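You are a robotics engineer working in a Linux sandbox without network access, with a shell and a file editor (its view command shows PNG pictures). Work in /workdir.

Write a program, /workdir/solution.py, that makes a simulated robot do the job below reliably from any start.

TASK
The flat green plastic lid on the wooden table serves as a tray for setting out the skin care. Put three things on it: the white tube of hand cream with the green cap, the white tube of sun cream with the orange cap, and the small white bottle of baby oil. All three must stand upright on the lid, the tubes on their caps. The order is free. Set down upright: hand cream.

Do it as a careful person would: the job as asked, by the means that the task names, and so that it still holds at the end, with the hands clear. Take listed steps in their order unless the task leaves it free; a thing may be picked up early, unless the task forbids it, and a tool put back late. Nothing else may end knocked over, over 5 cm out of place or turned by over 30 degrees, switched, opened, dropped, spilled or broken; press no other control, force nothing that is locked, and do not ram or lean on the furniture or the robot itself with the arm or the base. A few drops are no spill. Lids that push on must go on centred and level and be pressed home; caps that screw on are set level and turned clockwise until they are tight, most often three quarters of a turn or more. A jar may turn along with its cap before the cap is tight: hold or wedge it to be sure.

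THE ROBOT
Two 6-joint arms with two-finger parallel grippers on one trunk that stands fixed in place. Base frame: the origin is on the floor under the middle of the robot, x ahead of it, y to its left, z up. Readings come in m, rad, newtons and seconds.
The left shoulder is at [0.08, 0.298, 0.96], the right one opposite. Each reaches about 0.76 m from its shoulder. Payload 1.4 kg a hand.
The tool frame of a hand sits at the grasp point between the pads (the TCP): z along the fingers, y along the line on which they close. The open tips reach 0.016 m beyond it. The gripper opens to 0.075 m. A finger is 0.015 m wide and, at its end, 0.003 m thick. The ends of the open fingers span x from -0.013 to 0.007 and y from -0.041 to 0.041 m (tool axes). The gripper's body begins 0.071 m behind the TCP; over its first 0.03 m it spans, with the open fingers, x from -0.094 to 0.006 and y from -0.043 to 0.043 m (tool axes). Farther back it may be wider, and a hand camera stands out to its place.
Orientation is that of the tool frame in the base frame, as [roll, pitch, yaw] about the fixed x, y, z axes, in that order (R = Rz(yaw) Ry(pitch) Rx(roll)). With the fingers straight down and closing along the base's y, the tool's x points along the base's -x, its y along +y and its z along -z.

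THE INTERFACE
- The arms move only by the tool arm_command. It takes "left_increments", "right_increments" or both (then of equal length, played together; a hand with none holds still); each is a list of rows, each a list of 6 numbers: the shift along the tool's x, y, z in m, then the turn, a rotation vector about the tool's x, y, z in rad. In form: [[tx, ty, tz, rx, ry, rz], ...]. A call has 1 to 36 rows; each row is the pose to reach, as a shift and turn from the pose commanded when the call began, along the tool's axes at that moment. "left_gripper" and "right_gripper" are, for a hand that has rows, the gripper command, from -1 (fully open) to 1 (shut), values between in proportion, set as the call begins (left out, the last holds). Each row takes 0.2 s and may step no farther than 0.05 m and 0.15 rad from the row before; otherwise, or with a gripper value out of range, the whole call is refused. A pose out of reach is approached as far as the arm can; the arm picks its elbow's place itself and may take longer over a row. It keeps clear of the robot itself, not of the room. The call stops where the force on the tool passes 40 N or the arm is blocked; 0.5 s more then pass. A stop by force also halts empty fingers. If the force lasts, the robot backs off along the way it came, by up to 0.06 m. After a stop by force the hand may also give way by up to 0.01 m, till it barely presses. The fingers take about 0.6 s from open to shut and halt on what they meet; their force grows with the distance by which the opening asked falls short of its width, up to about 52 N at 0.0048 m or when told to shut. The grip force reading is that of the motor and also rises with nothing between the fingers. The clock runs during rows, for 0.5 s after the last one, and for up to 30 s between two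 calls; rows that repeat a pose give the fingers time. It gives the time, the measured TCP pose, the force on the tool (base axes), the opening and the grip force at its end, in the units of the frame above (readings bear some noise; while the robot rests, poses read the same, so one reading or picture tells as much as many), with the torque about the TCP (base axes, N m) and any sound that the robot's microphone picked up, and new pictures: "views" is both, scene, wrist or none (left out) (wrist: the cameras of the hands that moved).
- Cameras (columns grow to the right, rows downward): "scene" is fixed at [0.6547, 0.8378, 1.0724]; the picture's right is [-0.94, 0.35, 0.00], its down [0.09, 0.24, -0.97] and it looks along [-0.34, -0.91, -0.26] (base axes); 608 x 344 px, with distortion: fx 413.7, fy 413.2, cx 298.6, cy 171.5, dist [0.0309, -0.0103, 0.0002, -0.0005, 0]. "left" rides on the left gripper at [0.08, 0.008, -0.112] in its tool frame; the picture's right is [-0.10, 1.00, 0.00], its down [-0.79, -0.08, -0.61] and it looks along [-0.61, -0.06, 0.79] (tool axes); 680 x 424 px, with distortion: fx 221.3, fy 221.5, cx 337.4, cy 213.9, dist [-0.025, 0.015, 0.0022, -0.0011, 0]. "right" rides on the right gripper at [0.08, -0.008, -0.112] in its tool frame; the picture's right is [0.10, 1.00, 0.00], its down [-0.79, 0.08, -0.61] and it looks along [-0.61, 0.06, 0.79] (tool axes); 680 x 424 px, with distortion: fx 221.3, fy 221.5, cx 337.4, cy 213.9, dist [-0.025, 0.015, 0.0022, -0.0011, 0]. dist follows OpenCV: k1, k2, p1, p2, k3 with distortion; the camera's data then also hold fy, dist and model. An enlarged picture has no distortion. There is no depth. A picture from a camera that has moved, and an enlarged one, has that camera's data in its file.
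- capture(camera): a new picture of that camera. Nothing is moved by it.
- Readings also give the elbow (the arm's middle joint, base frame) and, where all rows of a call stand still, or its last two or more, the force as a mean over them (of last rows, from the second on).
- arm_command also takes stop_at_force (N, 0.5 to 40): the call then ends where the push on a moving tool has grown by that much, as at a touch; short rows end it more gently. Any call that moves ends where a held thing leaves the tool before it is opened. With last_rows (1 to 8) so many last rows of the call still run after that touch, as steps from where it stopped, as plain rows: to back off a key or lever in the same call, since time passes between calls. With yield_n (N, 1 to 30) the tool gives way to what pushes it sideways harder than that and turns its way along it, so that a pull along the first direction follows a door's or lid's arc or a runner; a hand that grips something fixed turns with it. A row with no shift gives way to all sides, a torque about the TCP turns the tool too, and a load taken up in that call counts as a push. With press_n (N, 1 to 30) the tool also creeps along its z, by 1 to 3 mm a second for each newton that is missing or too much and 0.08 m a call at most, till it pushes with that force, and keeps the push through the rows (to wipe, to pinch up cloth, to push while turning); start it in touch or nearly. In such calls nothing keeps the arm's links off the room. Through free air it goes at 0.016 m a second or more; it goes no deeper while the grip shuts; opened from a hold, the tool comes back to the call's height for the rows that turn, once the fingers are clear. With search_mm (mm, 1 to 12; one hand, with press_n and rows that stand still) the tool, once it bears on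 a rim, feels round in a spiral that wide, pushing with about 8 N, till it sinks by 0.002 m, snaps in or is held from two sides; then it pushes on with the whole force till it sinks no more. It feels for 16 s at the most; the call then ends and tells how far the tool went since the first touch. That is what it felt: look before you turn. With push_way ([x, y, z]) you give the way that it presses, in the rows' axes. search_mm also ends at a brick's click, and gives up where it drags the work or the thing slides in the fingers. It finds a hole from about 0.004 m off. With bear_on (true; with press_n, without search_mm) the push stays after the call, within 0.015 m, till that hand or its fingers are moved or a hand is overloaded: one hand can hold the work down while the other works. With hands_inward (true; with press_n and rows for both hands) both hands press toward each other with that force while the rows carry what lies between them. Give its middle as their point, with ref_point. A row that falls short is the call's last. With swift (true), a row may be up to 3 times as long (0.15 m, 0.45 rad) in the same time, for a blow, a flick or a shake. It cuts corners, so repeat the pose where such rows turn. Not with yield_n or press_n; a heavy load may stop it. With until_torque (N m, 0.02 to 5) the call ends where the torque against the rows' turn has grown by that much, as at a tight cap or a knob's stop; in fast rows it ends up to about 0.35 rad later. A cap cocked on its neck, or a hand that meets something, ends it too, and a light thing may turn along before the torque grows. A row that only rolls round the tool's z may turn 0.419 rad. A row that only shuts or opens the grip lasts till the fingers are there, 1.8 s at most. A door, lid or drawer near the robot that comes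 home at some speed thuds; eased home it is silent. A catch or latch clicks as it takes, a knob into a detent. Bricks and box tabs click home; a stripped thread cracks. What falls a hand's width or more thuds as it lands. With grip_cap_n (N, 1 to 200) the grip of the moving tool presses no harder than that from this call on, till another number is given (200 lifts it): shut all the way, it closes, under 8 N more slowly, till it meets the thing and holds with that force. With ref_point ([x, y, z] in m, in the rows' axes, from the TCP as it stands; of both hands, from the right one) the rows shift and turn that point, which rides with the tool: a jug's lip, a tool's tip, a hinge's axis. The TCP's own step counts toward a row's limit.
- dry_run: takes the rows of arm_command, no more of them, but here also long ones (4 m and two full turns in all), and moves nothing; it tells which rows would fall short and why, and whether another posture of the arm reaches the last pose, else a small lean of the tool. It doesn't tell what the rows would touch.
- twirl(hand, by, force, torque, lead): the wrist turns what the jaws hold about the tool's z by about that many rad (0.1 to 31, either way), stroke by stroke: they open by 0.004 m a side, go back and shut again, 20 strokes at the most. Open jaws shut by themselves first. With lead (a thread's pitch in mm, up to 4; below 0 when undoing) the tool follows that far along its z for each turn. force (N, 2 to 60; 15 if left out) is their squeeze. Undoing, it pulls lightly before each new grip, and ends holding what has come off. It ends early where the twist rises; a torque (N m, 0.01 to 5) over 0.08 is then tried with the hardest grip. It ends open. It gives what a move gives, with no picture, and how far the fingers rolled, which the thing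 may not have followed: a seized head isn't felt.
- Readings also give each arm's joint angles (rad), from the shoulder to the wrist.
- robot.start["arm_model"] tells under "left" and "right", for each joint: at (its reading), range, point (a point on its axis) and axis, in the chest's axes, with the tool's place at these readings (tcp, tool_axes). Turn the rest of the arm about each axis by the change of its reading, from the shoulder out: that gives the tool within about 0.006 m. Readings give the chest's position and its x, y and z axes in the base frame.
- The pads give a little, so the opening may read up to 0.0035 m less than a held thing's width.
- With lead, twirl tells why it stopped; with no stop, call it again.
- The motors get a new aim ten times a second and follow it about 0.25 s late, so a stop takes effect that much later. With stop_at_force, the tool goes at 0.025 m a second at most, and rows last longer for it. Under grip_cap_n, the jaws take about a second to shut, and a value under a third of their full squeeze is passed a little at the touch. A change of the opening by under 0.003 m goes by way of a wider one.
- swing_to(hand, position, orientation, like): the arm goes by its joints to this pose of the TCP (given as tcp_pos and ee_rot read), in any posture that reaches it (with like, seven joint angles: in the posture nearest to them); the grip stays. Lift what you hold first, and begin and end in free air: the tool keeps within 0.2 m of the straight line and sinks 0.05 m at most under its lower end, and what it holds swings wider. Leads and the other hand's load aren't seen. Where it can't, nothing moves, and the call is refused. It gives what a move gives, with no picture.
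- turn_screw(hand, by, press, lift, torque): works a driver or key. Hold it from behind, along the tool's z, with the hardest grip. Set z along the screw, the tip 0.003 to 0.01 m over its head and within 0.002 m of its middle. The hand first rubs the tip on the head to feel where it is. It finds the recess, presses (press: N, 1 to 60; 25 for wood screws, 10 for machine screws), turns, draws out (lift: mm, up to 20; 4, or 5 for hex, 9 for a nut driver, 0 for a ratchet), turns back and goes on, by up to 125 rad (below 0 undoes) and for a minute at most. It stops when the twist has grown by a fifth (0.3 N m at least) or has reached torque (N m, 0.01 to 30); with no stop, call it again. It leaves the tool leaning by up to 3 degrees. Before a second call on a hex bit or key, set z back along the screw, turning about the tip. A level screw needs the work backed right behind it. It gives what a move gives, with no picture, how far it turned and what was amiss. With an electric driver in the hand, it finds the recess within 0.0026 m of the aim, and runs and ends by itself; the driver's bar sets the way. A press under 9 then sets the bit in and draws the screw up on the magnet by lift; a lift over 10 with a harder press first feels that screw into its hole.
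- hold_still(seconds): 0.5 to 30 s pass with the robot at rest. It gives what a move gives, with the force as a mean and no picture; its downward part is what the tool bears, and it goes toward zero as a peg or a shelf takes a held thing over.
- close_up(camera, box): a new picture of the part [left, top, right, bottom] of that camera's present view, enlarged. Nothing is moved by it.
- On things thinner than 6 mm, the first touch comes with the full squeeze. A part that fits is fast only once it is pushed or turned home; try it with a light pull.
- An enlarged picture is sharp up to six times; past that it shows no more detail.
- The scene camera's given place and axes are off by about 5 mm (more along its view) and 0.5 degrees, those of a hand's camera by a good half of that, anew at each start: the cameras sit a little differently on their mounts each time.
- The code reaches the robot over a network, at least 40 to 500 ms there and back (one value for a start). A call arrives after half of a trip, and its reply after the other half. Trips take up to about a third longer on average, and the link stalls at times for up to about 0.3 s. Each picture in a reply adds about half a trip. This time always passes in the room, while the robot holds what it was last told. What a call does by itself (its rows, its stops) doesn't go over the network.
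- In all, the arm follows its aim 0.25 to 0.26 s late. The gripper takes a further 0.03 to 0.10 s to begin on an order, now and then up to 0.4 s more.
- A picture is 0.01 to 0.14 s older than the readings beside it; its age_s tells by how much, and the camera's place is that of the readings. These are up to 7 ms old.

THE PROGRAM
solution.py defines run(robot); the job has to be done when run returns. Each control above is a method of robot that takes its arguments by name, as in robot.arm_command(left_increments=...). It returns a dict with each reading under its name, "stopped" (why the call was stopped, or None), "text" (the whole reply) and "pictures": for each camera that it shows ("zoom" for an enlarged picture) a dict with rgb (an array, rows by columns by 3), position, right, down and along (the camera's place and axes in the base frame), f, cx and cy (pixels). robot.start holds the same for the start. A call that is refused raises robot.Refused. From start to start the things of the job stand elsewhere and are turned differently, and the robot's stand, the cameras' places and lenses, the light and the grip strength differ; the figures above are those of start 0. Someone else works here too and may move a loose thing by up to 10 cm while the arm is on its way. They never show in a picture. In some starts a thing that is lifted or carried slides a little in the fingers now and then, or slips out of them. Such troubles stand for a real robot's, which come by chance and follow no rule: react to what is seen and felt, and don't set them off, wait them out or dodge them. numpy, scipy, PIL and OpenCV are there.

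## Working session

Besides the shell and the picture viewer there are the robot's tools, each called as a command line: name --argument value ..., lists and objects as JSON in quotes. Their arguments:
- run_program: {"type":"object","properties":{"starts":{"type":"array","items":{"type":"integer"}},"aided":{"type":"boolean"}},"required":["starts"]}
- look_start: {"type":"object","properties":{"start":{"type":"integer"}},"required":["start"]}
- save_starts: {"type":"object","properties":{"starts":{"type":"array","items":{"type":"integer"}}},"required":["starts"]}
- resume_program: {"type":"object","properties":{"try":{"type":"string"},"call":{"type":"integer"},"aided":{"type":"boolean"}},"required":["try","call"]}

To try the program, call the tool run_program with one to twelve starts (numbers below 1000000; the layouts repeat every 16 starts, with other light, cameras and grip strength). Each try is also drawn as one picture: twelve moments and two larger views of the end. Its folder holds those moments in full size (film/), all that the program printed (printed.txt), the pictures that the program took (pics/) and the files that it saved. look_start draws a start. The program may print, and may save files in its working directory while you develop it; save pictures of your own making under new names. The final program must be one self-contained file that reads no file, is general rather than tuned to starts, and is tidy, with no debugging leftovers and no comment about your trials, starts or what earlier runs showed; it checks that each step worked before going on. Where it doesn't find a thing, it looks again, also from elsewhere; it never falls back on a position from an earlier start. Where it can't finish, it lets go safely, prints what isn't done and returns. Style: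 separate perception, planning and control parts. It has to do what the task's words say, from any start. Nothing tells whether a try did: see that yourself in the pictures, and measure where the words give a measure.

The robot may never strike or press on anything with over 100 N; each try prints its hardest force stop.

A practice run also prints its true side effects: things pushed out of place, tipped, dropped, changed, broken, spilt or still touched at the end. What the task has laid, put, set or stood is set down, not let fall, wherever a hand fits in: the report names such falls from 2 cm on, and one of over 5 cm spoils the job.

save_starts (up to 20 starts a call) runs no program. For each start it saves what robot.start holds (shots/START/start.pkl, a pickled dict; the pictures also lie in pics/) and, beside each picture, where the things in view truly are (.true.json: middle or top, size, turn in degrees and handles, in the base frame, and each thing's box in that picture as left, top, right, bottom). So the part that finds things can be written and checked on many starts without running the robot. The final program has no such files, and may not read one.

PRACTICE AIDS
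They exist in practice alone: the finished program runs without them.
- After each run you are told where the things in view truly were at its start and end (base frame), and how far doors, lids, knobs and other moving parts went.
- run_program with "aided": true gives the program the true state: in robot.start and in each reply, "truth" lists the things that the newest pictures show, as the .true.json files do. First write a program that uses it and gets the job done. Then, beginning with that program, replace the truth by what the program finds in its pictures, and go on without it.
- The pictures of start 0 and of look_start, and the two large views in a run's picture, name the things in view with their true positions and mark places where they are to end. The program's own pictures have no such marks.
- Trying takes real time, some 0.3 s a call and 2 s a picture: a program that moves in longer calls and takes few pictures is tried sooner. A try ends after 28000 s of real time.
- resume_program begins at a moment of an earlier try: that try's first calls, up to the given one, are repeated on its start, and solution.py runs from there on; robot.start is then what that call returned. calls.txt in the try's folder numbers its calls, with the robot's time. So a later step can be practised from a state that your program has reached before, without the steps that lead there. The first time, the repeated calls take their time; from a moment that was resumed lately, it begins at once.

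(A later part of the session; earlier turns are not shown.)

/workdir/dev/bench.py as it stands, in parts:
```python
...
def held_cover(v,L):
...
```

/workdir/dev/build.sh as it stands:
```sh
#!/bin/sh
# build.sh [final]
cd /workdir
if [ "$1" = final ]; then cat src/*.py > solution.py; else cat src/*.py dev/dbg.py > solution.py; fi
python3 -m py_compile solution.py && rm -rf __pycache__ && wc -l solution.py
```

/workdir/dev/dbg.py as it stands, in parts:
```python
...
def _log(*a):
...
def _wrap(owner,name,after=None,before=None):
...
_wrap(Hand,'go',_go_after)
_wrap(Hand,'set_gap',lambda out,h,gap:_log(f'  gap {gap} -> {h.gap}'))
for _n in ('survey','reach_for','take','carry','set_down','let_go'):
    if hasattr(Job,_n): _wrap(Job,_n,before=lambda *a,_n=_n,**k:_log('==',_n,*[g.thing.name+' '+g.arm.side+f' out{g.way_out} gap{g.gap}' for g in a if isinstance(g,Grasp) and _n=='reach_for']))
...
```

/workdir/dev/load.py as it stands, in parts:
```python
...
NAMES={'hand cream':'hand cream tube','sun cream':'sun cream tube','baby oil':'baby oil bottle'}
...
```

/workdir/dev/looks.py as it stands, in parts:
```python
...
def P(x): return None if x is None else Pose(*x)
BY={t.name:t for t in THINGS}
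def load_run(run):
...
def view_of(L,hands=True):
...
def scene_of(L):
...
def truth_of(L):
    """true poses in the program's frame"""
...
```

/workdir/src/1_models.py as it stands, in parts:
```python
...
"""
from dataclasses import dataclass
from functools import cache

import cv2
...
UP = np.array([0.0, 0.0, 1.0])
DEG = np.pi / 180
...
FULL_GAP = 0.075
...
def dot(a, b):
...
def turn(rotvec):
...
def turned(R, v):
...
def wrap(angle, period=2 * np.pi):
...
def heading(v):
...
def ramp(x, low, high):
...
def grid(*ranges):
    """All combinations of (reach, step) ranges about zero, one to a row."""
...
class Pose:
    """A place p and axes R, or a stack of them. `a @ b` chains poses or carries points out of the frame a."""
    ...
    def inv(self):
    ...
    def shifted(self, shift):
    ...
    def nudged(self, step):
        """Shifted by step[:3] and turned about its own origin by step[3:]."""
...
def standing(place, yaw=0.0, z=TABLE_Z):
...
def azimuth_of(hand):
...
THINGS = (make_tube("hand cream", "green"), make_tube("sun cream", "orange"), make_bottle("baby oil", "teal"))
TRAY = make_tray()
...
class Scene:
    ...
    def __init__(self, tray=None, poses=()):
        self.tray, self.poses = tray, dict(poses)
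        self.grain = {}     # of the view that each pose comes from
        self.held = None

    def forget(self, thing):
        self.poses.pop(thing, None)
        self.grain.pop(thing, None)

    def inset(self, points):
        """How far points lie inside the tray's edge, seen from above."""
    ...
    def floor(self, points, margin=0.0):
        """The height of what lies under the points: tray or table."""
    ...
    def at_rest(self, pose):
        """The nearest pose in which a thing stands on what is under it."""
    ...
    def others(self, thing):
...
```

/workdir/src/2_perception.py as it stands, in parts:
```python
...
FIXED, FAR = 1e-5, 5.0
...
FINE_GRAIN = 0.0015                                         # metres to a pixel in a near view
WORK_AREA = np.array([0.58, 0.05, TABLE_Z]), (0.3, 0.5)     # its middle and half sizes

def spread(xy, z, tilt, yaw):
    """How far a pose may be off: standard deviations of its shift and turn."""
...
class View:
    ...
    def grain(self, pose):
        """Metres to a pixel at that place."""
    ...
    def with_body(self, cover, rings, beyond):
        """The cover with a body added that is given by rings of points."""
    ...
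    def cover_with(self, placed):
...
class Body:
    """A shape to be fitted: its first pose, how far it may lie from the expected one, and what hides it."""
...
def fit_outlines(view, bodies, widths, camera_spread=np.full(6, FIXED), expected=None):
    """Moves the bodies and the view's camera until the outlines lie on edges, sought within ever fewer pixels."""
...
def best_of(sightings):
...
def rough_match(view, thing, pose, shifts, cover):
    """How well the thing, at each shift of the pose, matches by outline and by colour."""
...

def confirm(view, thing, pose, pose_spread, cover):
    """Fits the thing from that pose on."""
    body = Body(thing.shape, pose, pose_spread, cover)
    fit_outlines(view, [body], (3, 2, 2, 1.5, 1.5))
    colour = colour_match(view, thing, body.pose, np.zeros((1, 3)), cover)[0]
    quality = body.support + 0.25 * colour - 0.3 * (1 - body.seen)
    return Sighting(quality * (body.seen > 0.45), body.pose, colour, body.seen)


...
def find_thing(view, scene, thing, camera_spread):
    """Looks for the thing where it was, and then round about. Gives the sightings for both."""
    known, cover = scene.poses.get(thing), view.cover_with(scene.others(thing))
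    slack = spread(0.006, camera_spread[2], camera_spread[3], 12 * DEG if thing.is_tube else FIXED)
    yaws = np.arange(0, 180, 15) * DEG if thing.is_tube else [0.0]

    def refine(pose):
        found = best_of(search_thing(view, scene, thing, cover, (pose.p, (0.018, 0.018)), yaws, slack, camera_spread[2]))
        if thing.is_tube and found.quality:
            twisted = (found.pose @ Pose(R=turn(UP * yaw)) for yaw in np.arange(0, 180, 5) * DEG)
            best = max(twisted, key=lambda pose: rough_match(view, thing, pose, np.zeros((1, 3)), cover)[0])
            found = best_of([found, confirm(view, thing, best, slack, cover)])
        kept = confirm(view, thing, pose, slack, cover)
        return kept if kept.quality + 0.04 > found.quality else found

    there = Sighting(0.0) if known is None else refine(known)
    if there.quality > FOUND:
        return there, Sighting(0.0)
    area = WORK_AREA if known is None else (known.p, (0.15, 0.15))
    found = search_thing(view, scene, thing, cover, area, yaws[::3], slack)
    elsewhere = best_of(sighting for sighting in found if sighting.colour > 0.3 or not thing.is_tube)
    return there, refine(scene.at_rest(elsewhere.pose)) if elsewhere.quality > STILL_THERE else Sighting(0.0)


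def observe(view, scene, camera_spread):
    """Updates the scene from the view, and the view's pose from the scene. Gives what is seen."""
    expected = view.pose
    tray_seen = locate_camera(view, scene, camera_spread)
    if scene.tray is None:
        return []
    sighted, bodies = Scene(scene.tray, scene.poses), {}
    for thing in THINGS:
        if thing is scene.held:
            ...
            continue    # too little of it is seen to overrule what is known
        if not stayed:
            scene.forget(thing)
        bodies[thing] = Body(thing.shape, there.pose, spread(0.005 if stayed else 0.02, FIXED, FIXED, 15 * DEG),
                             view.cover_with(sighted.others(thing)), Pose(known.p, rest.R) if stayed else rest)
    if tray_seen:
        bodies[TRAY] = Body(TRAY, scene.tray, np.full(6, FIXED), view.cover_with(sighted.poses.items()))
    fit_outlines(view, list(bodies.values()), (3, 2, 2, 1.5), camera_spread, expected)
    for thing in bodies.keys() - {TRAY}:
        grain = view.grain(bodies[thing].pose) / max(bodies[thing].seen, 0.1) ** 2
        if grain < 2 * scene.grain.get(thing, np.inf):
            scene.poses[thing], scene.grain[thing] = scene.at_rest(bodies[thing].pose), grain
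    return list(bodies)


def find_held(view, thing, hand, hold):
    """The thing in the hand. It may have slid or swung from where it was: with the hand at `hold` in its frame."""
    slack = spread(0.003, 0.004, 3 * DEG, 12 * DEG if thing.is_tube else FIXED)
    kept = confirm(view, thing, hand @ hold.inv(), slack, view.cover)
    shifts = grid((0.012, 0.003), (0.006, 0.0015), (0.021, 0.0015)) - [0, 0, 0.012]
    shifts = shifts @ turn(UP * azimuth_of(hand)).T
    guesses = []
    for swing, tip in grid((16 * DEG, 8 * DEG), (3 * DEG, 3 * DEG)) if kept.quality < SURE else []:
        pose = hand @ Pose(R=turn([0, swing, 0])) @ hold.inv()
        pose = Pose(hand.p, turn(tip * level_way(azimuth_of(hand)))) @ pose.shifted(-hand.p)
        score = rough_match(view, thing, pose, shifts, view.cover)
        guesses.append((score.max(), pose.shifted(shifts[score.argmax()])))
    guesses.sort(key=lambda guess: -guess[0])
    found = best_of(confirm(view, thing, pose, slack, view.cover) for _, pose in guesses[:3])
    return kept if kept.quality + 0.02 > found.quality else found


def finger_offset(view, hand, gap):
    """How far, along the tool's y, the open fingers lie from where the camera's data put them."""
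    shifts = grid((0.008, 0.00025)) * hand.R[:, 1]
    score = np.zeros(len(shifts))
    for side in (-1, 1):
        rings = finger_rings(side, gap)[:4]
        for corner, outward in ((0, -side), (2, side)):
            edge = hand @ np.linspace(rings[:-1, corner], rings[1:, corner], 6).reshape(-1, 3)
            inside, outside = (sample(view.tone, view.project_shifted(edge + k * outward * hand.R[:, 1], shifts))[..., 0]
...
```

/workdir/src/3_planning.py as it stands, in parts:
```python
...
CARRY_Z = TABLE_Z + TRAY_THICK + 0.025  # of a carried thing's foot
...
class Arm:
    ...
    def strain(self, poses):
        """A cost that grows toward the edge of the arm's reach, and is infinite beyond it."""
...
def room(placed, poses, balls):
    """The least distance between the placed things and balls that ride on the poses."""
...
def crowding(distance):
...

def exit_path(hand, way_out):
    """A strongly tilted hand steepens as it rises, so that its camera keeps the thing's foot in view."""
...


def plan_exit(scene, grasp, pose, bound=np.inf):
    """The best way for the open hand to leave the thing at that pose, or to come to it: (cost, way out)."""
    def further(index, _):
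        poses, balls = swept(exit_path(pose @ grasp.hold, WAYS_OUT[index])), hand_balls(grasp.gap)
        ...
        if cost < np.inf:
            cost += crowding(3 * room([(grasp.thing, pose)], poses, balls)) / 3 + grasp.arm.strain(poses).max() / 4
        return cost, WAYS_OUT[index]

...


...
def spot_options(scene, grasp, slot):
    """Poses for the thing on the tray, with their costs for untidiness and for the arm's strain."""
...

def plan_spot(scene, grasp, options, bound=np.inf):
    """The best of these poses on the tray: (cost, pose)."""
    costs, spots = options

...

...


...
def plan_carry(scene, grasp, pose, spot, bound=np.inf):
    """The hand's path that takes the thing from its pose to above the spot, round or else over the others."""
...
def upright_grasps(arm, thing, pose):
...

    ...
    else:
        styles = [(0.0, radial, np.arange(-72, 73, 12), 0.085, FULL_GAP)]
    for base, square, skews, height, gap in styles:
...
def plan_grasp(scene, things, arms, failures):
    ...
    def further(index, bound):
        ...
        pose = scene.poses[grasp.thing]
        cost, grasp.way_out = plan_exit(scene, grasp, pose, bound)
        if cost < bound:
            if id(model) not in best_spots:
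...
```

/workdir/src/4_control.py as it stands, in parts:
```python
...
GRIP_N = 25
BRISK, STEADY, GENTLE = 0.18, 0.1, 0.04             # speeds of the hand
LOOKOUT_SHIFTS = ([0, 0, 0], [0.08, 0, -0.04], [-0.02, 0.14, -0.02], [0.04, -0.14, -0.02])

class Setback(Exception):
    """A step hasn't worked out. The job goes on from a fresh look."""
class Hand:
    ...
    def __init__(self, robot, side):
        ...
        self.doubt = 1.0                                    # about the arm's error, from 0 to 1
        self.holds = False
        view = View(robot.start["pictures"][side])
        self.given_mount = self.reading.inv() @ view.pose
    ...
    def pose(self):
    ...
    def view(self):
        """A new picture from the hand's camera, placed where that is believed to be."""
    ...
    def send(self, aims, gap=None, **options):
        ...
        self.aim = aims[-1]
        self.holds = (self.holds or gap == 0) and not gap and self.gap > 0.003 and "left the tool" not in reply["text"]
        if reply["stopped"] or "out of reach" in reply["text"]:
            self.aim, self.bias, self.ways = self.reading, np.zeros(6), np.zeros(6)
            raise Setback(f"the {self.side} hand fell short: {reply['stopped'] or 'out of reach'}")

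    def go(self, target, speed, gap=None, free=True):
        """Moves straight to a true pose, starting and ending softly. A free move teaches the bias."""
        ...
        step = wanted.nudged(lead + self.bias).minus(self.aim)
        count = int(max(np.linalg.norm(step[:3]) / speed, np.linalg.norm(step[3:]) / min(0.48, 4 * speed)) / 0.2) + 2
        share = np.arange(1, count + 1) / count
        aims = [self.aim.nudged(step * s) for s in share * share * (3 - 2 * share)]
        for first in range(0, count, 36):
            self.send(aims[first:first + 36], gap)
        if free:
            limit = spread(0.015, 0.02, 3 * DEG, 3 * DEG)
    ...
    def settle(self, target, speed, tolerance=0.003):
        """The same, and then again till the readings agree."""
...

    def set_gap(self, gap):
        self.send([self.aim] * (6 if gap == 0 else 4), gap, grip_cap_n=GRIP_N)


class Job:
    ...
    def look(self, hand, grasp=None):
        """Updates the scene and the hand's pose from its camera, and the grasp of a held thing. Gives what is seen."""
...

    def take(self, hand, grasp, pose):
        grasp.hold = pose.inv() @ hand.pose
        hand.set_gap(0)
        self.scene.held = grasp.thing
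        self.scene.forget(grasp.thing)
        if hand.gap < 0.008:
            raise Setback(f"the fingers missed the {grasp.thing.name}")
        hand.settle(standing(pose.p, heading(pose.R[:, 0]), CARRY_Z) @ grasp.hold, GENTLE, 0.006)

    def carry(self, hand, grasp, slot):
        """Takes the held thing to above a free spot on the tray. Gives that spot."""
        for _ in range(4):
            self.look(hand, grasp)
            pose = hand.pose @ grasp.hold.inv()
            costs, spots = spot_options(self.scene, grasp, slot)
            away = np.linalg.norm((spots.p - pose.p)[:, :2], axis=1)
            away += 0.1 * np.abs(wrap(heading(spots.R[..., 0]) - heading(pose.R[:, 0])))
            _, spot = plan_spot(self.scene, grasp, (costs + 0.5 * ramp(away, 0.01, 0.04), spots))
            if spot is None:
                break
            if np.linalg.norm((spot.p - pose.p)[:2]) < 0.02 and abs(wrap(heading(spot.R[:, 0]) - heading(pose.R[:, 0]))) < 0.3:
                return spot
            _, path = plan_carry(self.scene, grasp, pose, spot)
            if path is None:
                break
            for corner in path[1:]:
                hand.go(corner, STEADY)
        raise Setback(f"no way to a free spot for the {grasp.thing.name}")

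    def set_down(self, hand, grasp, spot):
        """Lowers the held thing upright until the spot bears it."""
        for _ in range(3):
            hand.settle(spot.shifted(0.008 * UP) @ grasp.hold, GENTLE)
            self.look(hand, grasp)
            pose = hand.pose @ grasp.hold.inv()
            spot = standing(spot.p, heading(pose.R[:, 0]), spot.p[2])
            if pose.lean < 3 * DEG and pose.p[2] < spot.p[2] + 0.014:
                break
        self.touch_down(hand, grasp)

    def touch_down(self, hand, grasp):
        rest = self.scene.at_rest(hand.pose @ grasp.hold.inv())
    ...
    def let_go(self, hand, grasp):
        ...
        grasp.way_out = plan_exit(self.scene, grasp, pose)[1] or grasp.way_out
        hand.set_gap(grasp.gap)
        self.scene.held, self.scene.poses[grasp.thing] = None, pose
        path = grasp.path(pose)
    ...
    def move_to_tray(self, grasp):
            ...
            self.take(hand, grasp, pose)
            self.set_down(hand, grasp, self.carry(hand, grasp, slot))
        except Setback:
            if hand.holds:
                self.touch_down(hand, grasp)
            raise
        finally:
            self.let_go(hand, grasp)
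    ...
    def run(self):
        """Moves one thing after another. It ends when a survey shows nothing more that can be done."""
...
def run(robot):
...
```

```bash
cd /workdir; python3 dev/fs.py runs/010_start10 4 1.3 crop=210,0,470,330 38 72 runs/010_start12 38 runs/010_start8 69 raw 69 runs/010_start12 38 runs/010_start10 72 38; cat dev/bench.py dev/looks.py dev/case.py
```

```text
# bench.py 'runs/009*' [mode]: replay observe() on logged looks; priors: truth perturbed (mode p), unknown (mode u), as logged (mode l)
exec(open('/workdir/dev/looks.py').read())
from multiprocessing import Pool
cv2.setNumThreads(1)
mode=sys.argv[2]
def held_cover(v,L):
    if L['held'] and L['hold']:
        hand=P(L['hands'][L['pic'][1]][0]); th=BY[L['held']]
        v.cover=v.with_body(v.cover,hand@P(L['hold']).inv()@th.coarse_rings,0)
def true_cam(L,T):
    v=view_of(L); held_cover(v,L); e=v.pose
    aim_at_tray(v,T.tray,v.cover_with(T.poses.items()),L['spread'][3])
    B=[Body(TRAY,T.tray,np.full(6,FIXED),v.cover_with(T.poses.items()))]+[Body(t.shape,p,np.full(6,FIXED),v.cover_with(T.others(t))) for t,p in T.poses.items()]
    fit_outlines(v,B,(8,6,4,3,2,1.5),L['spread']*1.5,e)
    return v.pose,{t:b.seen for t,b in zip(T.poses,B[1:])}
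def one(L):
    if L['tray'] is None: return []
    T=truth_of(L); cam,seen=true_cam(L,T); rng=np.random.default_rng(L['n'])
    v=view_of(L); held_cover(v,L); S=scene_of(L); S.grain={}
    if mode=='p':
        for t,p in T.poses.items(): S.poses[t]=standing(p.p+np.r_[rng.normal(0,.005,2),0],heading(p.R[:,0])+rng.normal(0,.25)*t.is_tube,p.p[2])
    if mode=='u': S.poses={}
    if mode=='m':
        t=min(T.poses,key=lambda t:v.grain(T.poses[t])); S.poses.update(T.poses); a=rng.uniform(0,6.3); S.poses[t]=T.poses[t].shifted(level_way(a)*rng.uniform(.03,.1)); S.poses[t]=S.at_rest(S.poses[t])
    Q={}; old=find_thing
    def ft(view,scene,thing,*a):
        Q[thing]=old(view,scene,thing,*a); return Q[thing]
    globals()['find_thing']=ft
    t0=time.time(); got=observe(v,S,L['spread']); dt=time.time()-t0
    globals()['find_thing']=old
    out=[]
    for t,p in T.poses.items():
        r=dict(run=L['run'][5:],n=L['n'],name=t.name,range=np.linalg.norm(p.p-cam.p),seen=seen[t],got=t in got,kept=t in S.poses,dt=dt,q=(Q[t][0].quality,Q[t][1].quality,Q[t][1].colour))
        if t in got:
            d=(v.pose.inv()@S.poses[t]@[0,0,.085])-(cam.inv()@p@[0,0,.085]); r['err']=np.linalg.norm(d)*1000; r['lat']=d[0]*1000
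            r['yaw']=wrap(heading(S.poses[t].R[:,0])-heading(p.R[:,0]),np.pi)/DEG*t.is_tube
        out.append(r)
    return out
if __name__=='__main__':
    Ls=[L for g in sys.argv[1].split(',') for run in sorted(glob.glob(g)) for L in load_run(run)]
    if mode=='u': Ls=[L for L in Ls if L['n']<8]
    if mode=='m': Ls=[L for L in Ls if L['n']>8 and not L['held']][::2]
    with Pool(2) as p: R=[r for rs in p.map(one,Ls,4) for r in rs]
    print('looks',len(Ls),'time',np.mean([r['dt'] for r in R]).round(2),max(r['dt'] for r in R))
    for name in ('cream','oil'):
        for lo,hi in ((0,.24),(.24,.36),(.36,2)):
            X=[r for r in R if name in r['name'] and lo<=r['range']<hi and r['seen']>0.7]; G=[r for r in X if r['got']]
            if G: print(name,lo,hi,'n',len(X),'got',len(G),'err50/90/max',np.percentile([r['err'] for r in G],[50,90,100]),'yaw',np.percentile([abs(r['yaw']) for r in G],[50,90,100]),'q10/50',np.percentile([max(r['q'][:2])*100 for r in X],[0,10,50]))
    bad=[r for r in R if (r['got'] and (r['err']>(4.5 if r['range']<.24 else 12) or abs(r['yaw'])>(10 if r['range']<.24 else 30))) or (not r['got'] and r['seen']>0.85) or (not r['kept'] and mode=='p')]
    for r in bad[:25]: print(' ',r['run'],r['n'],r['name'],f"r{r['range']:.2f} seen{r['seen']:.2f} got{int(r['got'])}{int(r['kept'])} err{r.get('err',0):.0f} yaw{r.get('yaw',0):.0f} q",np.round(np.array(r['q'])*100))
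    print('bad',len(bad))
exec(open('/workdir/dev/load.py').read())
import os
def P(x): return None if x is None else Pose(*x)
BY={t.name:t for t in THINGS}
def load_run(run):
    D=pickle.load(open(f'{run}/looks.pkl','rb')); files=sorted(glob.glob(f'{run}/pics/*.png'))
    cams={}
    for f in files:
        j=json.load(open(f[:-4]+'.json')); cams.setdefault(f.split('_')[-1][:-4],[]).append((f,j))
    used=set(); out=[]
    for L in D['looks']:
        n,cam,meta=L['pic']
        if n==0 and cam!='scene': continue
        c=[(f,j) for f,j in cams[cam] if f not in used and (n==0)==('/000_' in f)]
        pos=lambda j:j.get('position') or j.get('pos') or j['camera']['position']
        c=[x for x in c if np.linalg.norm(np.subtract(pos(x[1]),meta['position']))<2e-4] or c
        L['file']=c[0][0]; used.add(L['file']); L['n']=n; L['run']=run; out.append(L)
    return out
def view_of(L,hands=True):
    pic=dict(L['pic'][2]); pic['rgb']=cv2.imread(L['file'])[:,:,::-1]
    v=View(pic); v.pose=P(L['cam'])
    if hands:
        for side,(p,gap) in L['hands'].items():
            if L['pic'][1] in (side,'scene'): v.add_hand(P(p),gap)
    return v
def scene_of(L):
    S=Scene(P(L['tray']),{BY[k]:P(p) for k,p in L['poses'].items()}); S.grain={BY[k]:g for k,g in L['grain'].items()}; S.held=BY.get(L['held']); return S
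def truth_of(L):
    """true poses in the program's frame"""
    T=true_scene(L['truth'].values()); tr=P(L['tray'])
    if tr is None: return T
    T.tray=standing(T.tray.p,heading(tr.R[:,0])+wrap(heading(T.tray.R[:,0])-heading(tr.R[:,0]),np.pi))
    al=tr@T.tray.inv()
    return Scene(tr,{t:al@p for t,p in T.poses.items() if t.name!=L['held'] and L['truth'][NAMES[t.name]]['tilt']<2})
# case.py mode run:n:name ...  draws truth (green) and estimate (red) crops
import sys
_a=sys.argv[1:]; sys.argv=['', '', _a[0]]; __name__='x'
exec(open('/workdir/dev/bench.py').read())
ims=[]; cache_={}
for c in _a[1:]:
    run,n,name=c.split(':'); run=glob.glob(f'runs/{run}')[0]
    L=[L for L in cache_.setdefault(run,None) or load_run(run) if L['n']==int(n)][0]; th=[t for t in THINGS if t.name.startswith(name)][0]
    keep={}; oo=observe
    def ob(v,S,sp): r=oo(v,S,sp); keep.update(v=v,S=S); return r
    observe=ob; one(L); observe=oo
    v,S=keep['v'],keep['S']; T=truth_of(L); cam,_=true_cam(L,T); est=v.pose
    v.pose=cam; ut=outline(v,th.shape,T.poses[th])[1]; qt=confirm(v,th,T.poses[th],spread(.003,.002,.01,.05),v.cover_with(T.others(th))); v.pose=est
    ue=outline(v,th.shape,S.poses[th])[1] if th in S.poses else ut[:0]
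    m=np.clip((ut.min(0)+ut.max(0))/2,0,v.size); h=max((ut.max(0)-ut.min(0)).max()*0.62,30); k=220/h
    A=np.array([[k,0,130-k*m[0]],[0,k,220-k*m[1]]]); im=cv2.warpAffine(np.clip(v.rgb[:,:,::-1],0,255).astype(np.uint8),A,(260,440),flags=cv2.INTER_CUBIC)
    for u,col in ((ut,(0,255,0)),(ue,(0,0,255))):
        for x in u@A[:,:2].T+A[:,2]: cv2.circle(im,(int(x[0]+.5),int(x[1]+.5)),1,col,-1)
    cv2.putText(im,f'{c[8:]} true q{qt.quality:.2f}',(3,14),0,0.45,(0,255,255),1); ims.append(im)
sheet(ims,6,'dev/z.png')
```

View /workdir/dev/z.png

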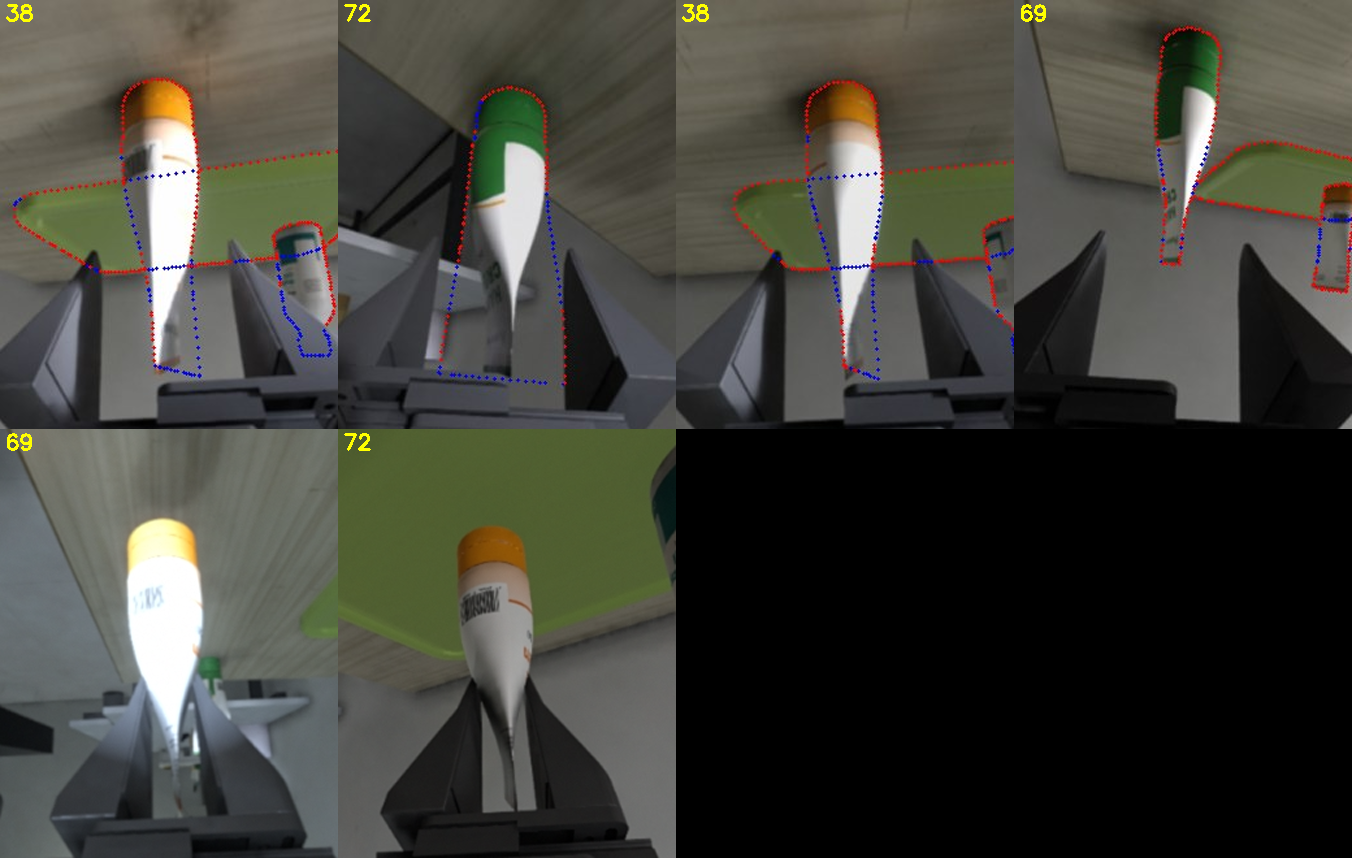

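```bash
cd /workdir; cat > dev/yaw0.py <<'EOF'
import sys
_a=sys.argv[1:]; sys.argv=['','','l']; __name__0=__name__; __name__='x'
exec(open('/workdir/dev/bench.py').read())
YW=np.arange(0,180,5)*DEG
def curves(L):
    if L['tray'] is None: return []
    T=truth_of(L); v=view_of(L); held_cover(v,L); S=scene_of(L); S.grain={}
    got=observe(v,S,L['spread']); out=[]
    for t in THINGS[:2]:
        if t in got and t in T.poses:
            p=S.poses[t]; cover=v.cover_with(S.others(t)); sh=grid((.001,.001))*v.pose.R[:,0]
            a=np.array([rough_match(v,t,standing(p.p,y,p.p[2]),sh,cover).max() for y in YW])
            b=[]
            for y in YW:
                B=Body(t.shape,standing(p.p,y,p.p[2]),spread(.002,.001,.005,.02),cover); fit_outlines(v,[B],(2,1.5)); b.append(B.support-0.3*(1-B.seen))
            out.append(dict(run=L['run'],n=L['n'],name=t.name,true=heading(T.poses[t].R[:,0]),tp=T.poses[t].p,est=heading(p.R[:,0]),a=a,b=np.array(b),grain=v.grain(p),seen=B.seen,cam=L['pic'][1]))
    return out
import __main__; __main__.curves=curves; curves.__module__='__main__'
Ls=[L for g in _a[0].split(',') for run in sorted(glob.glob(g)) for L in load_run(run)]
with Pool(2) as p: R=[r for rs in p.map(curves,Ls,4) for r in rs]
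pickle.dump(R,open('dev/yaw.pkl','wb')); print(len(R))
EOF
time timeout 560 python3 dev/yaw0.py 'runs/010*,runs/009*'
```

```text
539
real	4m15.409s
user	8m7.744s
sys	0m11.960s
```

```bash
cd /workdir; cat > dev/yaw1.py <<'EOF'
import pickle, numpy as np
R=pickle.load(open('dev/yaw.pkl','rb')); YW=np.radians(np.arange(0,180,5))
def err(y,t): return abs((np.degrees(y-t)+90)%180-90)
def test(name,f,keep,wf):
    E=[];EN=[]; st={}
    for r in R:
        k=(r['run'],r['name']); s=st.get(k)
        if s is None or np.linalg.norm(s[1]-r['tp'])>0.02: s=[np.zeros(36),r['tp']]
        c=f(r); s[0]=keep*s[0]+wf(r)*(c-c.max()); st[k]=s
        e=err(YW[s[0].argmax()] if name!='est' else r['est'],r['true'])
        if r['tp'][2]<0.755 and r['n']>3: (EN if r['grain']<0.0012 else E).append(e)
    p=lambda E:f'n{len(E)} {np.percentile(E,[50,90,97,100]).round(0)} >15:{(np.array(E)>15).sum()}'
    print(f'{name:22s} near',p(EN),' far',p(E))
test('est',lambda r:r['a'],0,lambda r:1)
for fn,f in (('a',lambda r:r['a']),('b',lambda r:r['b']),('ab',lambda r:r['a']+r['b'])):
    for keep in (0,0.7,0.9):
        for wn,wf in (('1',lambda r:1),('seen',lambda r:r['seen']**2),('grain',lambda r:r['seen']**2*0.001/r['grain'])):
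            if keep or wn=='1': test(f'{fn} {keep} {wn}',f,keep,wf)
EOF
python3 dev/yaw1.py
```

```text
est                    near n104 [ 1.  7. 22. 48.] >15:8  far n219 [ 2.  6. 20. 48.] >15:8
a 0 1                  near n104 [ 2. 20. 29. 86.] >15:13  far n219 [ 3. 24. 68. 87.] >15:26
a 0.7 1                near n104 [ 1.  3.  5. 14.] >15:0  far n219 [ 1.  4.  8. 43.] >15:3
a 0.7 seen             near n104 [1. 3. 4. 5.] >15:0  far n219 [ 1.  4.  8. 38.] >15:1
a 0.7 grain            near n104 [1. 3. 5. 9.] >15:0  far n219 [ 1.  4.  8. 38.] >15:1
a 0.9 1                near n104 [1. 3. 4. 5.] >15:0  far n219 [ 1.  3.  8. 13.] >15:0
a 0.9 seen             near n104 [1. 3. 4. 6.] >15:0  far n219 [ 1.  3.  5. 13.] >15:0
a 0.9 grain            near n104 [1. 3. 4. 5.] >15:0  far n219 [ 1.  4.  7. 13.] >15:0
b 0 1                  near n104 [ 2. 20. 27. 89.] >15:14  far n219 [ 3. 14. 43. 88.] >15:20
b 0.7 1                near n104 [1. 3. 4. 9.] >15:0  far n219 [ 2.  4.  5. 38.] >15:1
b 0.7 seen             near n104 [1. 3. 4. 8.] >15:0  far n219 [ 2.  4.  5. 38.] >15:1
b 0.7 grain            near n104 [ 1.  3.  4. 27.] >15:1  far n219 [ 2.  4.  5. 38.] >15:1
b 0.9 1                near n104 [1. 3. 4. 8.] >15:0  far n219 [ 2.  4.  5. 13.] >15:0
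b 0.9 seen             near n104 [1. 3. 4. 8.] >15:0  far n219 [ 2.  4.  5. 13.] >15:0
b 0.9 grain            near n104 [1. 3. 4. 8.] >15:0  far n219 [ 2.  4.  5. 13.] >15:0
ab 0 1                 near n104 [ 2. 21. 38. 89.] >15:16  far n219 [ 3. 14. 41. 70.] >15:18
ab 0.7 1               near n104 [1. 3. 4. 5.] >15:0  far n219 [ 2.  4.  5. 43.] >15:2
ab 0.7 seen            near n104 [1. 3. 4. 5.] >15:0  far n219 [ 1.  3.  4. 13.] >15:0
ab 0.7 grain           near n104 [1. 3. 4. 5.] >15:0  far n219 [ 1.  3.  4. 13.] >15:0
ab 0.9 1               near n104 [1. 3. 3. 4.] >15:0  far n219 [ 2.  3.  4. 13.] >15:0
ab 0.9 seen            near n104 [1. 3. 4. 4.] >15:0  far n219 [ 2.  3.  4. 13.] >15:0
ab 0.9 grain           near n104 [1. 3. 4. 4.] >15:0  far n219 [ 1.  3.  4. 13.] >15:0
```

```bash
cd /workdir; python3 - <<'EOF'
def rep(a,b):
    global s
    assert s.count(a)==1,(s.count(a),a)
    s=s.replace(a,b)
p='src/1_models.py'; s=open(p).read()
rep('''        self.grain = {}     # of the view that each pose comes from
        self.held = None

    def forget(self, thing):
        self.poses.pop(thing, None)
        self.grain.pop(thing, None)
''','''        self.grain = {}     # of the view that each pose comes from
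        self.votes = {}     # of all views so far, for each way in which a tube may face
        self.held = None

    def forget(self, thing):
        for known in (self.poses, self.grain, self.votes):
            known.pop(thing, None)
''')
open(p,'w').write(s)

p='src/2_perception.py'; s=open(p).read()
rep('''WORK_AREA = ''','''YAWS = np.arange(0, 180, 5) * DEG                           # ways in which a tube may face
WORK_AREA = ''')
rep('''def confirm(view''','''def yaw_votes(view, thing, pose, cover):
    """How well a tube that stands there matches with each of the yaws."""
    shifts = grid((0.001, 0.001)) * view.pose.R[:, 0]
    return np.array([rough_match(view, thing, standing(pose.p, yaw, pose.p[2]), shifts, cover).max() for yaw in YAWS])


def confirm(view''')
rep('''    yaws = np.arange(0, 180, 15) * DEG if thing.is_tube else [0.0]
''','''    yaws = YAWS[::3] if thing.is_tube else [0.0]
''')
rep('''            twisted = (found.pose @ Pose(R=turn(UP * yaw)) for yaw in np.arange(0, 180, 5) * DEG)
            best = max(twisted, key=lambda pose: rough_match(view, thing, pose, np.zeros((1, 3)), cover)[0])
            found = best_of([found, confirm(view, thing, best, slack, cover)])
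''','''            yaw = YAWS[yaw_votes(view, thing, found.pose, cover).argmax()]
            found = best_of([found, confirm(view, thing, standing(found.pose.p, yaw, found.pose.p[2]), slack, cover)])
''')
rep('''    for thing in bodies.keys() - {TRAY}:
        grain = view.grain(bodies[thing].pose) / max(bodies[thing].seen, 0.1) ** 2
        if grain < 2 * scene.grain.get(thing, np.inf):
            scene.poses[thing], scene.grain[thing] = scene.at_rest(bodies[thing].pose), grain
    return list(bodies)
''','''    for thing in bodies.keys() - {TRAY}:
        remember(view, scene, thing, bodies[thing])
    return list(bodies)
''')
rep('''def observe(view''','''def remember(view, scene, thing, body):
    """Takes over the fitted place unless a much nearer view has told it. A tube's yaw is voted on by all views."""
    grain = view.grain(body.pose) / max(body.seen, 0.1) ** 2
    if grain < 2 * scene.grain.get(thing, np.inf):
        scene.poses[thing], scene.grain[thing] = scene.at_rest(body.pose), grain
    if thing.is_tube:
        scene.votes[thing] = 0.85 * scene.votes.get(thing, 0) + yaw_votes(view, thing, body.pose, body.cover)
        scene.poses[thing] = scene.at_rest(standing(scene.poses[thing].p, YAWS[scene.votes[thing].argmax()]))


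def observe(view''')
i=s.index('def find_held'); j=s.index('def finger_offset')
s=s[:i]+'''def find_held(view, thing, hand, hold):
    """The thing in the hand. It may have slid or swung from where it was: with the hand at `hold` in its frame."""
    slack = spread(0.002, 0.003, 1.2 * DEG, 3 * DEG if thing.is_tube else FIXED)
    shifts = grid((0.012, 0.002), (0.003, 0.0015), (0.027, 0.0015)) - [0, 0, 0.021]
    shifts = shifts @ turn(UP * azimuth_of(hand)).T
    best = confirm(view, thing, hand @ hold.inv(), slack, view.cover)
    bar = best.quality + 0.02
    for swing in np.array([0, -6, 6, -12, 12, -18, 18]) * DEG:
        handicap = 0.07 * (swing != 0) + 0.3 * abs(swing)
        if bar + handicap < 1.1:
            pose = hand @ Pose(R=turn([0, swing, 0])) @ hold.inv()
            pose = pose.shifted(shifts[rough_match(view, thing, pose, shifts, view.cover).argmax()])
            found = confirm(view, thing, pose, slack, view.cover)
            if found.quality - handicap > bar:
                best, bar = found, found.quality - handicap
    return best


'''+s[j:]
open(p,'w').write(s)

p='src/3_planning.py'; s=open(p).read()
rep('''def exit_path(''','''def gripped(pose, hand):
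    """The hand in the frame of a standing thing, once the fingers have shut on it, centred it and turned it square."""
    hold = pose.inv() @ hand
    hold = Pose(R=turn(UP * -wrap(azimuth_of(hold), np.pi / 2))) @ hold
    return hold.shifted(-dot(hold.p * [1, 1, 0], hold.R[:, 1]) * hold.R[:, 1])


def exit_path(''')
rep('''def plan_spot(''','''def footing_options(scene, grasp, pose):
    """The same for poses close by, in which the thing stands wholly on the tray or wholly beside it."""
    shifts = grid((0.07, 0.01), (0.07, 0.01), (0, 1))
    places = pose.p + shifts
    spots = standing(places, np.full(len(places), heading(pose.R[:, 0])), scene.floor(places))
    costs = np.where(np.abs(scene.inset(places)) > 0.045, 80 * np.linalg.norm(shifts, axis=1), np.inf)
    return costs + grasp.arm.strain(spots @ grasp.hold), spots


def plan_spot(''')
rep('''    """The best of these poses on the tray: (cost, pose)."""''','''    """The best of these poses for the thing: (cost, pose)."""''')
rep("np.arange(-72, 73, 12), 0.085, FULL_GAP)","np.arange(-72, 73, 12), 0.08, FULL_GAP)")
open(p,'w').write(s)
EOF
cat > dev/held.py <<'EOF'
# held.py 'runs/010*': replays find_held in sequence
exec(open('/workdir/dev/looks.py').read())
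from multiprocessing import Pool
cv2.setNumThreads(1)
def one(run):
    out=[]; last=None; hold=None
    for L in load_run(run):
        if not L['held'] or not L['hold']: last=None; continue
        th=BY[L['held']]; hand=P(L['hands'][L['pic'][1]][0]); v=view_of(L)
        if last is not th: hold=gripped(Pose(),P(L['hold'])); first=hold
        last=th; t0=time.time(); s=find_held(v,th,hand,hold); dt=time.time()-t0; hold=s.pose.inv()@hand
        v.cover=v.with_body(v.cover,s.pose@th.coarse_rings,0); S=scene_of(L); p0=v.pose; observe(v,S,L['spread']); p=v.pose@p0.inv()@s.pose
        t=L['truth'][NAMES[th.name]]; c=p@[0,0,th.height/2]
        out.append((run[5:],L['n'],th.name,s.quality,(c[2]-t['centre'][2]+0.002*(not th.is_tube)*0)*1000,p.lean/DEG,t['tilt'],(hold.p-first.p)*1000,dt))
    return out
if __name__=='__main__':
    with Pool(2) as p: R=[r for rs in p.map(one,[r for g in sys.argv[1].split(',') for r in sorted(glob.glob(g))],1) for r in rs]
    for name in ('cream','oil'):
        X=[r for r in R if name in r[2]]
        print(name,len(X),'q',np.percentile([r[3]*100 for r in X],[0,10,50]),'dz',np.percentile([r[4] for r in X],[0,10,50,90,100]),'dlean',np.percentile([abs(r[5]-r[6]) for r in X],[50,90,100]),'t',np.mean([r[8] for r in X]).round(2))
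    for r in R:
        if abs(r[4])>5 or abs(r[5]-r[6])>3 or r[3]<0.65: print(r[0],r[1],r[2],f'q{r[3]:.2f} dz{r[4]:.0f} lean{r[5]:.1f} true{r[6]}',r[7])
EOF
time timeout 500 python3 dev/held.py 'runs/010*'
```

```text
cream 48 q [76.9 83.  92.6] dz [-6.3 -0.7  1.6  4.6  6. ] dlean [0.3 1.  2. ] t 0.22
oil 25 q [71.2 73.8 81.8] dz [-2.8 -2.  -1.   0.5  1.9] dlean [0.4 1.4 1.9] t 0.26
010_start12 54 sun cream q0.98 dz6 lean0.7 true1 [ 8.2 -1.2 -4.8]
010_start14 45 hand cream q0.93 dz6 lean0.9 true1 [-1.5 -0.3 -2.3]
010_start14 49 hand cream q0.91 dz6 lean0.8 true0 [-1.1 -0.2 -2.6]
010_start14 65 sun cream q1.03 dz5 lean1.2 true1 [ 2.8  0.8 -1.6]
010_start9 67 sun cream q0.86 dz-6 lean1.0 true1 [-4.1 -1.7  7.2]
real	0m34.389s
user	1m2.097s
sys	0m1.163s
```

```bash
cd /workdir; python3 - <<'EOF'
def rep(a,b):
    global s
    assert s.count(a)==1,(s.count(a),a)
    s=s.replace(a,b)
p='src/4_control.py'; s=open(p).read()
rep('''BRISK, STEADY, GENTLE = 0.18, 0.1, 0.04             # speeds of the hand
''','''BRISK, STEADY, GENTLE = 0.18, 0.1, 0.045            # speeds of the hand
HOP = 0.035                                         # a held thing is carried so far between checks of the grip
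''')
rep('''        self.holds = False
''','''        self.grip = None                                    # the opening in which a thing is held
''')
rep('''        self.holds = (self.holds or gap == 0) and not gap and self.gap > 0.003 and "left the tool" not in reply["text"]
        if reply["stopped"] or "out of reach" in reply["text"]:
            self.aim, self.bias, self.ways = self.reading, np.zeros(6), np.zeros(6)
            raise Setback(f"the {self.side} hand fell short: {reply['stopped'] or 'out of reach'}")
''','''        slid = self.grip is not None and abs(self.gap - self.grip) > 0.004
        self.grip = self.gap if slid else self.grip
        if reply["stopped"] or "out of reach" in reply["text"]:
            self.aim, self.bias, self.ways = self.reading, np.zeros(6), np.zeros(6)
            raise Setback(f"the {self.side} hand fell short: {reply['stopped'] or 'out of reach'}")
        if slid:
            raise Setback(f"what the {self.side} hand holds has slid in its fingers")
''')
rep('''        count = int(max(np.linalg.norm(step[:3]) / speed, np.linalg.norm(step[3:]) / min(0.48, 4 * speed)) / 0.2) + 2
        share = np.arange(1, count + 1) / count
        aims = [self.aim.nudged(step * s) for s in share * share * (3 - 2 * share)]
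        for first in range(0, count, 36):
            self.send(aims[first:first + 36], gap)
''','''        length = max(np.linalg.norm(step[:3]), np.linalg.norm(step[3:]) * max(0.15, speed / 0.48))
        shares = np.linspace(0, 1, int(length / speed / 0.2) + 3)[1:]
        shares = shares * shares * (3 - 2 * shares)
        calls = np.arange(len(shares)) // 36 if self.grip is None else np.ceil(shares * np.ceil(length / HOP))
        origin = self.aim
        for call in np.unique(calls):
            self.send([origin.nudged(step * share) for share in shares[calls == call]], gap)
''')
rep('''    def set_gap(self, gap):
        self.send([self.aim] * (6 if gap == 0 else 4), gap, grip_cap_n=GRIP_N)
''','''    def shut(self):
        self.send([self.aim] * 6, 0.0, grip_cap_n=GRIP_N)
        self.grip = self.gap

    def open(self, gap):
        self.grip = None
        self.send([self.aim] * 4, gap)
''')
i=s.index('    def take(self'); j=s.index('    def touch_down(self')
s=s[:i]+'''    def take(self, hand, grasp, pose):
        grasp.hold = gripped(pose, hand.pose, grasp.thing)
        self.scene.held = grasp.thing
        self.scene.forget(grasp.thing)
        hand.shut()
        if hand.gap < 0.008:
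            raise Setback(f"the fingers missed the {grasp.thing.name}")
        self.lift(hand, grasp)

    def lift(self, hand, grasp):
        pose = hand.pose @ grasp.hold.inv()
        if pose.p[2] < CARRY_Z - 0.008:
            hand.settle(standing(pose.p, heading(pose.R[:, 0]), CARRY_Z) @ grasp.hold, GENTLE, 0.006)

    def carry(self, hand, grasp, options):
        """Takes the held thing to above the best free one of options(its pose). Gives that spot."""
        for _ in range(4):
            self.look(hand, grasp)
            pose = hand.pose @ grasp.hold.inv()
            costs, spots = options(pose)
            _, spot = plan_spot(self.scene, grasp, (costs + 0.5 * ramp(way_to(spots, pose), 0.01, 0.04), spots))
            if spot is None:
                break
            if way_to(spot, pose) < 0.025:
                return spot
            _, path = plan_carry(self.scene, grasp, pose, spot)
            if path is None:
                break
            self.lift(hand, grasp)
            for corner in path[1:]:
                hand.go(corner, GENTLE)
        raise Setback(f"no way to a free spot for the {grasp.thing.name}")

    def set_down(self, hand, grasp, spot):
        """Lowers the held thing upright until the spot bears it."""
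        for _ in range(3):
            hand.settle(spot.shifted(0.008 * UP) @ grasp.hold, GENTLE)
            self.look(hand, grasp)
            pose = hand.pose @ grasp.hold.inv()
            spot = standing(spot.p, heading(pose.R[:, 0]), spot.p[2])
            if pose.lean < 3 * DEG and pose.p[2] < spot.p[2] + 0.014:
                break
        self.touch_down(hand, grasp)

    def put_aside(self, hand, grasp):
        """Sets down close by what is still in the fingers after a setback, or at the worst right where it is."""
        for _ in range(3):
            if hand.gap > 0.003:
                with suppress(Setback):
                    self.set_down(hand, grasp, self.carry(hand, grasp, partial(footing_options, self.scene, grasp)))
                    return
        if hand.gap > 0.003:
            self.touch_down(hand, grasp)

'''+s[j:]
rep("        hand.set_gap(grasp.gap)\n","        hand.open(grasp.gap)\n")
rep('''            self.set_down(hand, grasp, self.carry(hand, grasp, slot))
        except Setback:
            if hand.holds:
                self.touch_down(hand, grasp)
            raise
''','''            self.set_down(hand, grasp, self.carry(hand, grasp, lambda _: spot_options(self.scene, grasp, slot)))
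        except Setback:
            self.put_aside(hand, grasp)
            raise
''')
open(p,'w').write(s)

p='src/3_planning.py'; s=open(p).read()
rep('''def gripped(pose, hand):
    """The hand in the frame of a standing thing, once the fingers have shut on it, centred it and turned it square."""
    hold = pose.inv() @ hand
    hold = Pose(R=turn(UP * -wrap(azimuth_of(hold), np.pi / 2))) @ hold
''','''def gripped(pose, hand, thing):
    """The hand in the frame of a standing thing, once the fingers have centred it and turned a tube square."""
    hold = pose.inv() @ hand
    hold = Pose(R=turn(UP * -wrap(azimuth_of(hold), np.pi / 2) * thing.is_tube)) @ hold
''')
rep('''def plan_spot(''','''def way_to(spots, pose):
    """A measure of how far the thing has to be moved and turned."""
    twist = wrap(heading(spots.R[..., 0]) - heading(pose.R[:, 0]))
    return np.linalg.norm((spots.p - pose.p)[..., :2], axis=-1) + 0.05 * np.abs(twist)


def plan_spot(''')
open(p,'w').write(s)
p='src/1_models.py'; s=open(p).read()
rep('''from dataclasses import dataclass
from functools import cache
''','''from contextlib import suppress
from dataclasses import dataclass
from functools import cache, partial
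''')
open(p,'w').write(s)
p='dev/dbg.py'; s=open(p).read()
rep("_wrap(Hand,'set_gap',lambda out,h,gap:_log(f'  gap {gap} -> {h.gap}'))","_wrap(Hand,'shut',lambda out,h:_log(f'  shut -> {h.gap}'))")
rep("'take','carry','set_down','let_go')","'take','carry','set_down','put_aside','let_go')")
open(p,'w').write(s)
EOF
sed -i "s/gripped(Pose(),P(L\['hold'\]))/gripped(Pose(),P(L['hold']),th)/" dev/held.py
grep -B12 -A6 "no way" runs/010_start15/log.txt | cut -c1-220; dev/build.sh
```

```text
 38   66.3 look right tray=1 d[-1 2 -3 0 -0 1] | hand 0.86/1.0 e[0 0]0 | sun  0.94/0.8 e[0 2]2 | baby 0.00/0.3 ? e[-1 -0]
 39   70.1   go r [462 -44 845] az76 t45 miss[0.7 1.7 1.1 0.1 -0.1 0.1] bias[0 0 -0] gap68.0
 40   70.1 look right tray=1 d[1 -1 -1 0 -0 -0] | hand 0.89/1.0 e[0 -0]-0 | sun  1.01/0.7 e[0 2]2
 40   70.1 == take
 41   75.6    TRUTH moved hand cream tube [0.46, -0.052, 0.822] -> [0.465, -0.053, 0.822] 81.0 0
 41   75.6   gap 0 -> 0.0218
 42   77.8   go r [464 -44 885] az76 t46 miss[-2.4 -1.2 -6.0 -0.6 0.6 0.0] bias[2 1 3] gap21.8
 43   78.8   go r [464 -44 885] az76 t46 miss[-0.1 -0.0 -1.0 -0.2 0.5 -0.3] bias[2 1 3] gap21.8
 43   78.8 == carry
 44   78.8 look right tray=1 d[-0 1 -1 -0 0 -0] | sun  0.96/0.7 e[1 1]1 | baby 0.76/0.9 e[-1 -0] || held q0.88 z36 lean1.3 hold[3 -2 95] t44 TRUE z35 tilt2
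 45   82.6   go r [610 15 885] az30 t44 miss[-1.6 -0.6 -2.7 -0.2 -0.2 -0.1] bias[2 1 5] gap21.8
 46   82.6 look right tray=1 d[-7 6 -3 1 -1 -0] | baby 0.82/1.0 e[-0 -0] || held q0.90 z35 lean8.3 hold[11 1 96] t38 TRUE z37 tilt2
 46   82.6 SETBACK no way to a free spot for the hand cream
 47   86.7   go r [611 32 855] az30 t38 miss[1.6 0.1 6.1 0.6 -0.7 0.2] bias[2 1 5] gap21.8
 47   86.7 == let_go
 48   88.7   gap 0.068 -> 0.0681
 49   91.5   go r [569 7 911] az30 t38 miss[1.4 3.1 -0.1 0.6 -0.1 0.6] bias[2 -0 5] gap68.1
 50   91.5 look right tray=1 d[0 0 0 -0 -0 -0] | hand 1.01/1.0 e[1 -0]1 | baby 0.79/0.7 e[-0 -0]
 51   94.0   go r [556 -0 950] az30 t35 miss[1.4 1.5 -2.7 0.1 -0.2 0.3] bias[1 -1 6] gap68.1
1428 solution.py
```

```bash
cd /workdir; python3 - <<'EOF'
def rep(a,b):
    global s
    assert s.count(a)==1,(s.count(a),a)
    s=s.replace(a,b)
p='src/3_planning.py'; s=open(p).read()
rep('''def plan_exit(scene, grasp, pose, bound=np.inf):
    """The best way for the open hand to leave the thing at that pose, or to come to it: (cost, way out)."""
''','''def plan_exit(scene, grasp, pose, bound=np.inf, coming=False):
    """The best way for the open hand to leave the thing at that pose, or to come to it: (cost, way out)."""
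''')
rep('''            cost += crowding(3 * room([(grasp.thing, pose)], poses, balls)) / 3 + grasp.arm.strain(poses).max() / 4
''','''            brushing = crowding(3 * room([(grasp.thing, pose)], poses, balls)) / 3
            cost += (brushing if coming else min(brushing, 3.0)) + grasp.arm.strain(poses).max() / 4
''')
rep("plan_exit(scene, grasp, pose, bound)\n","plan_exit(scene, grasp, pose, bound, coming=True)\n")
open(p,'w').write(s)
EOF
dev/build.sh
```

```text
1429 solution.py
```

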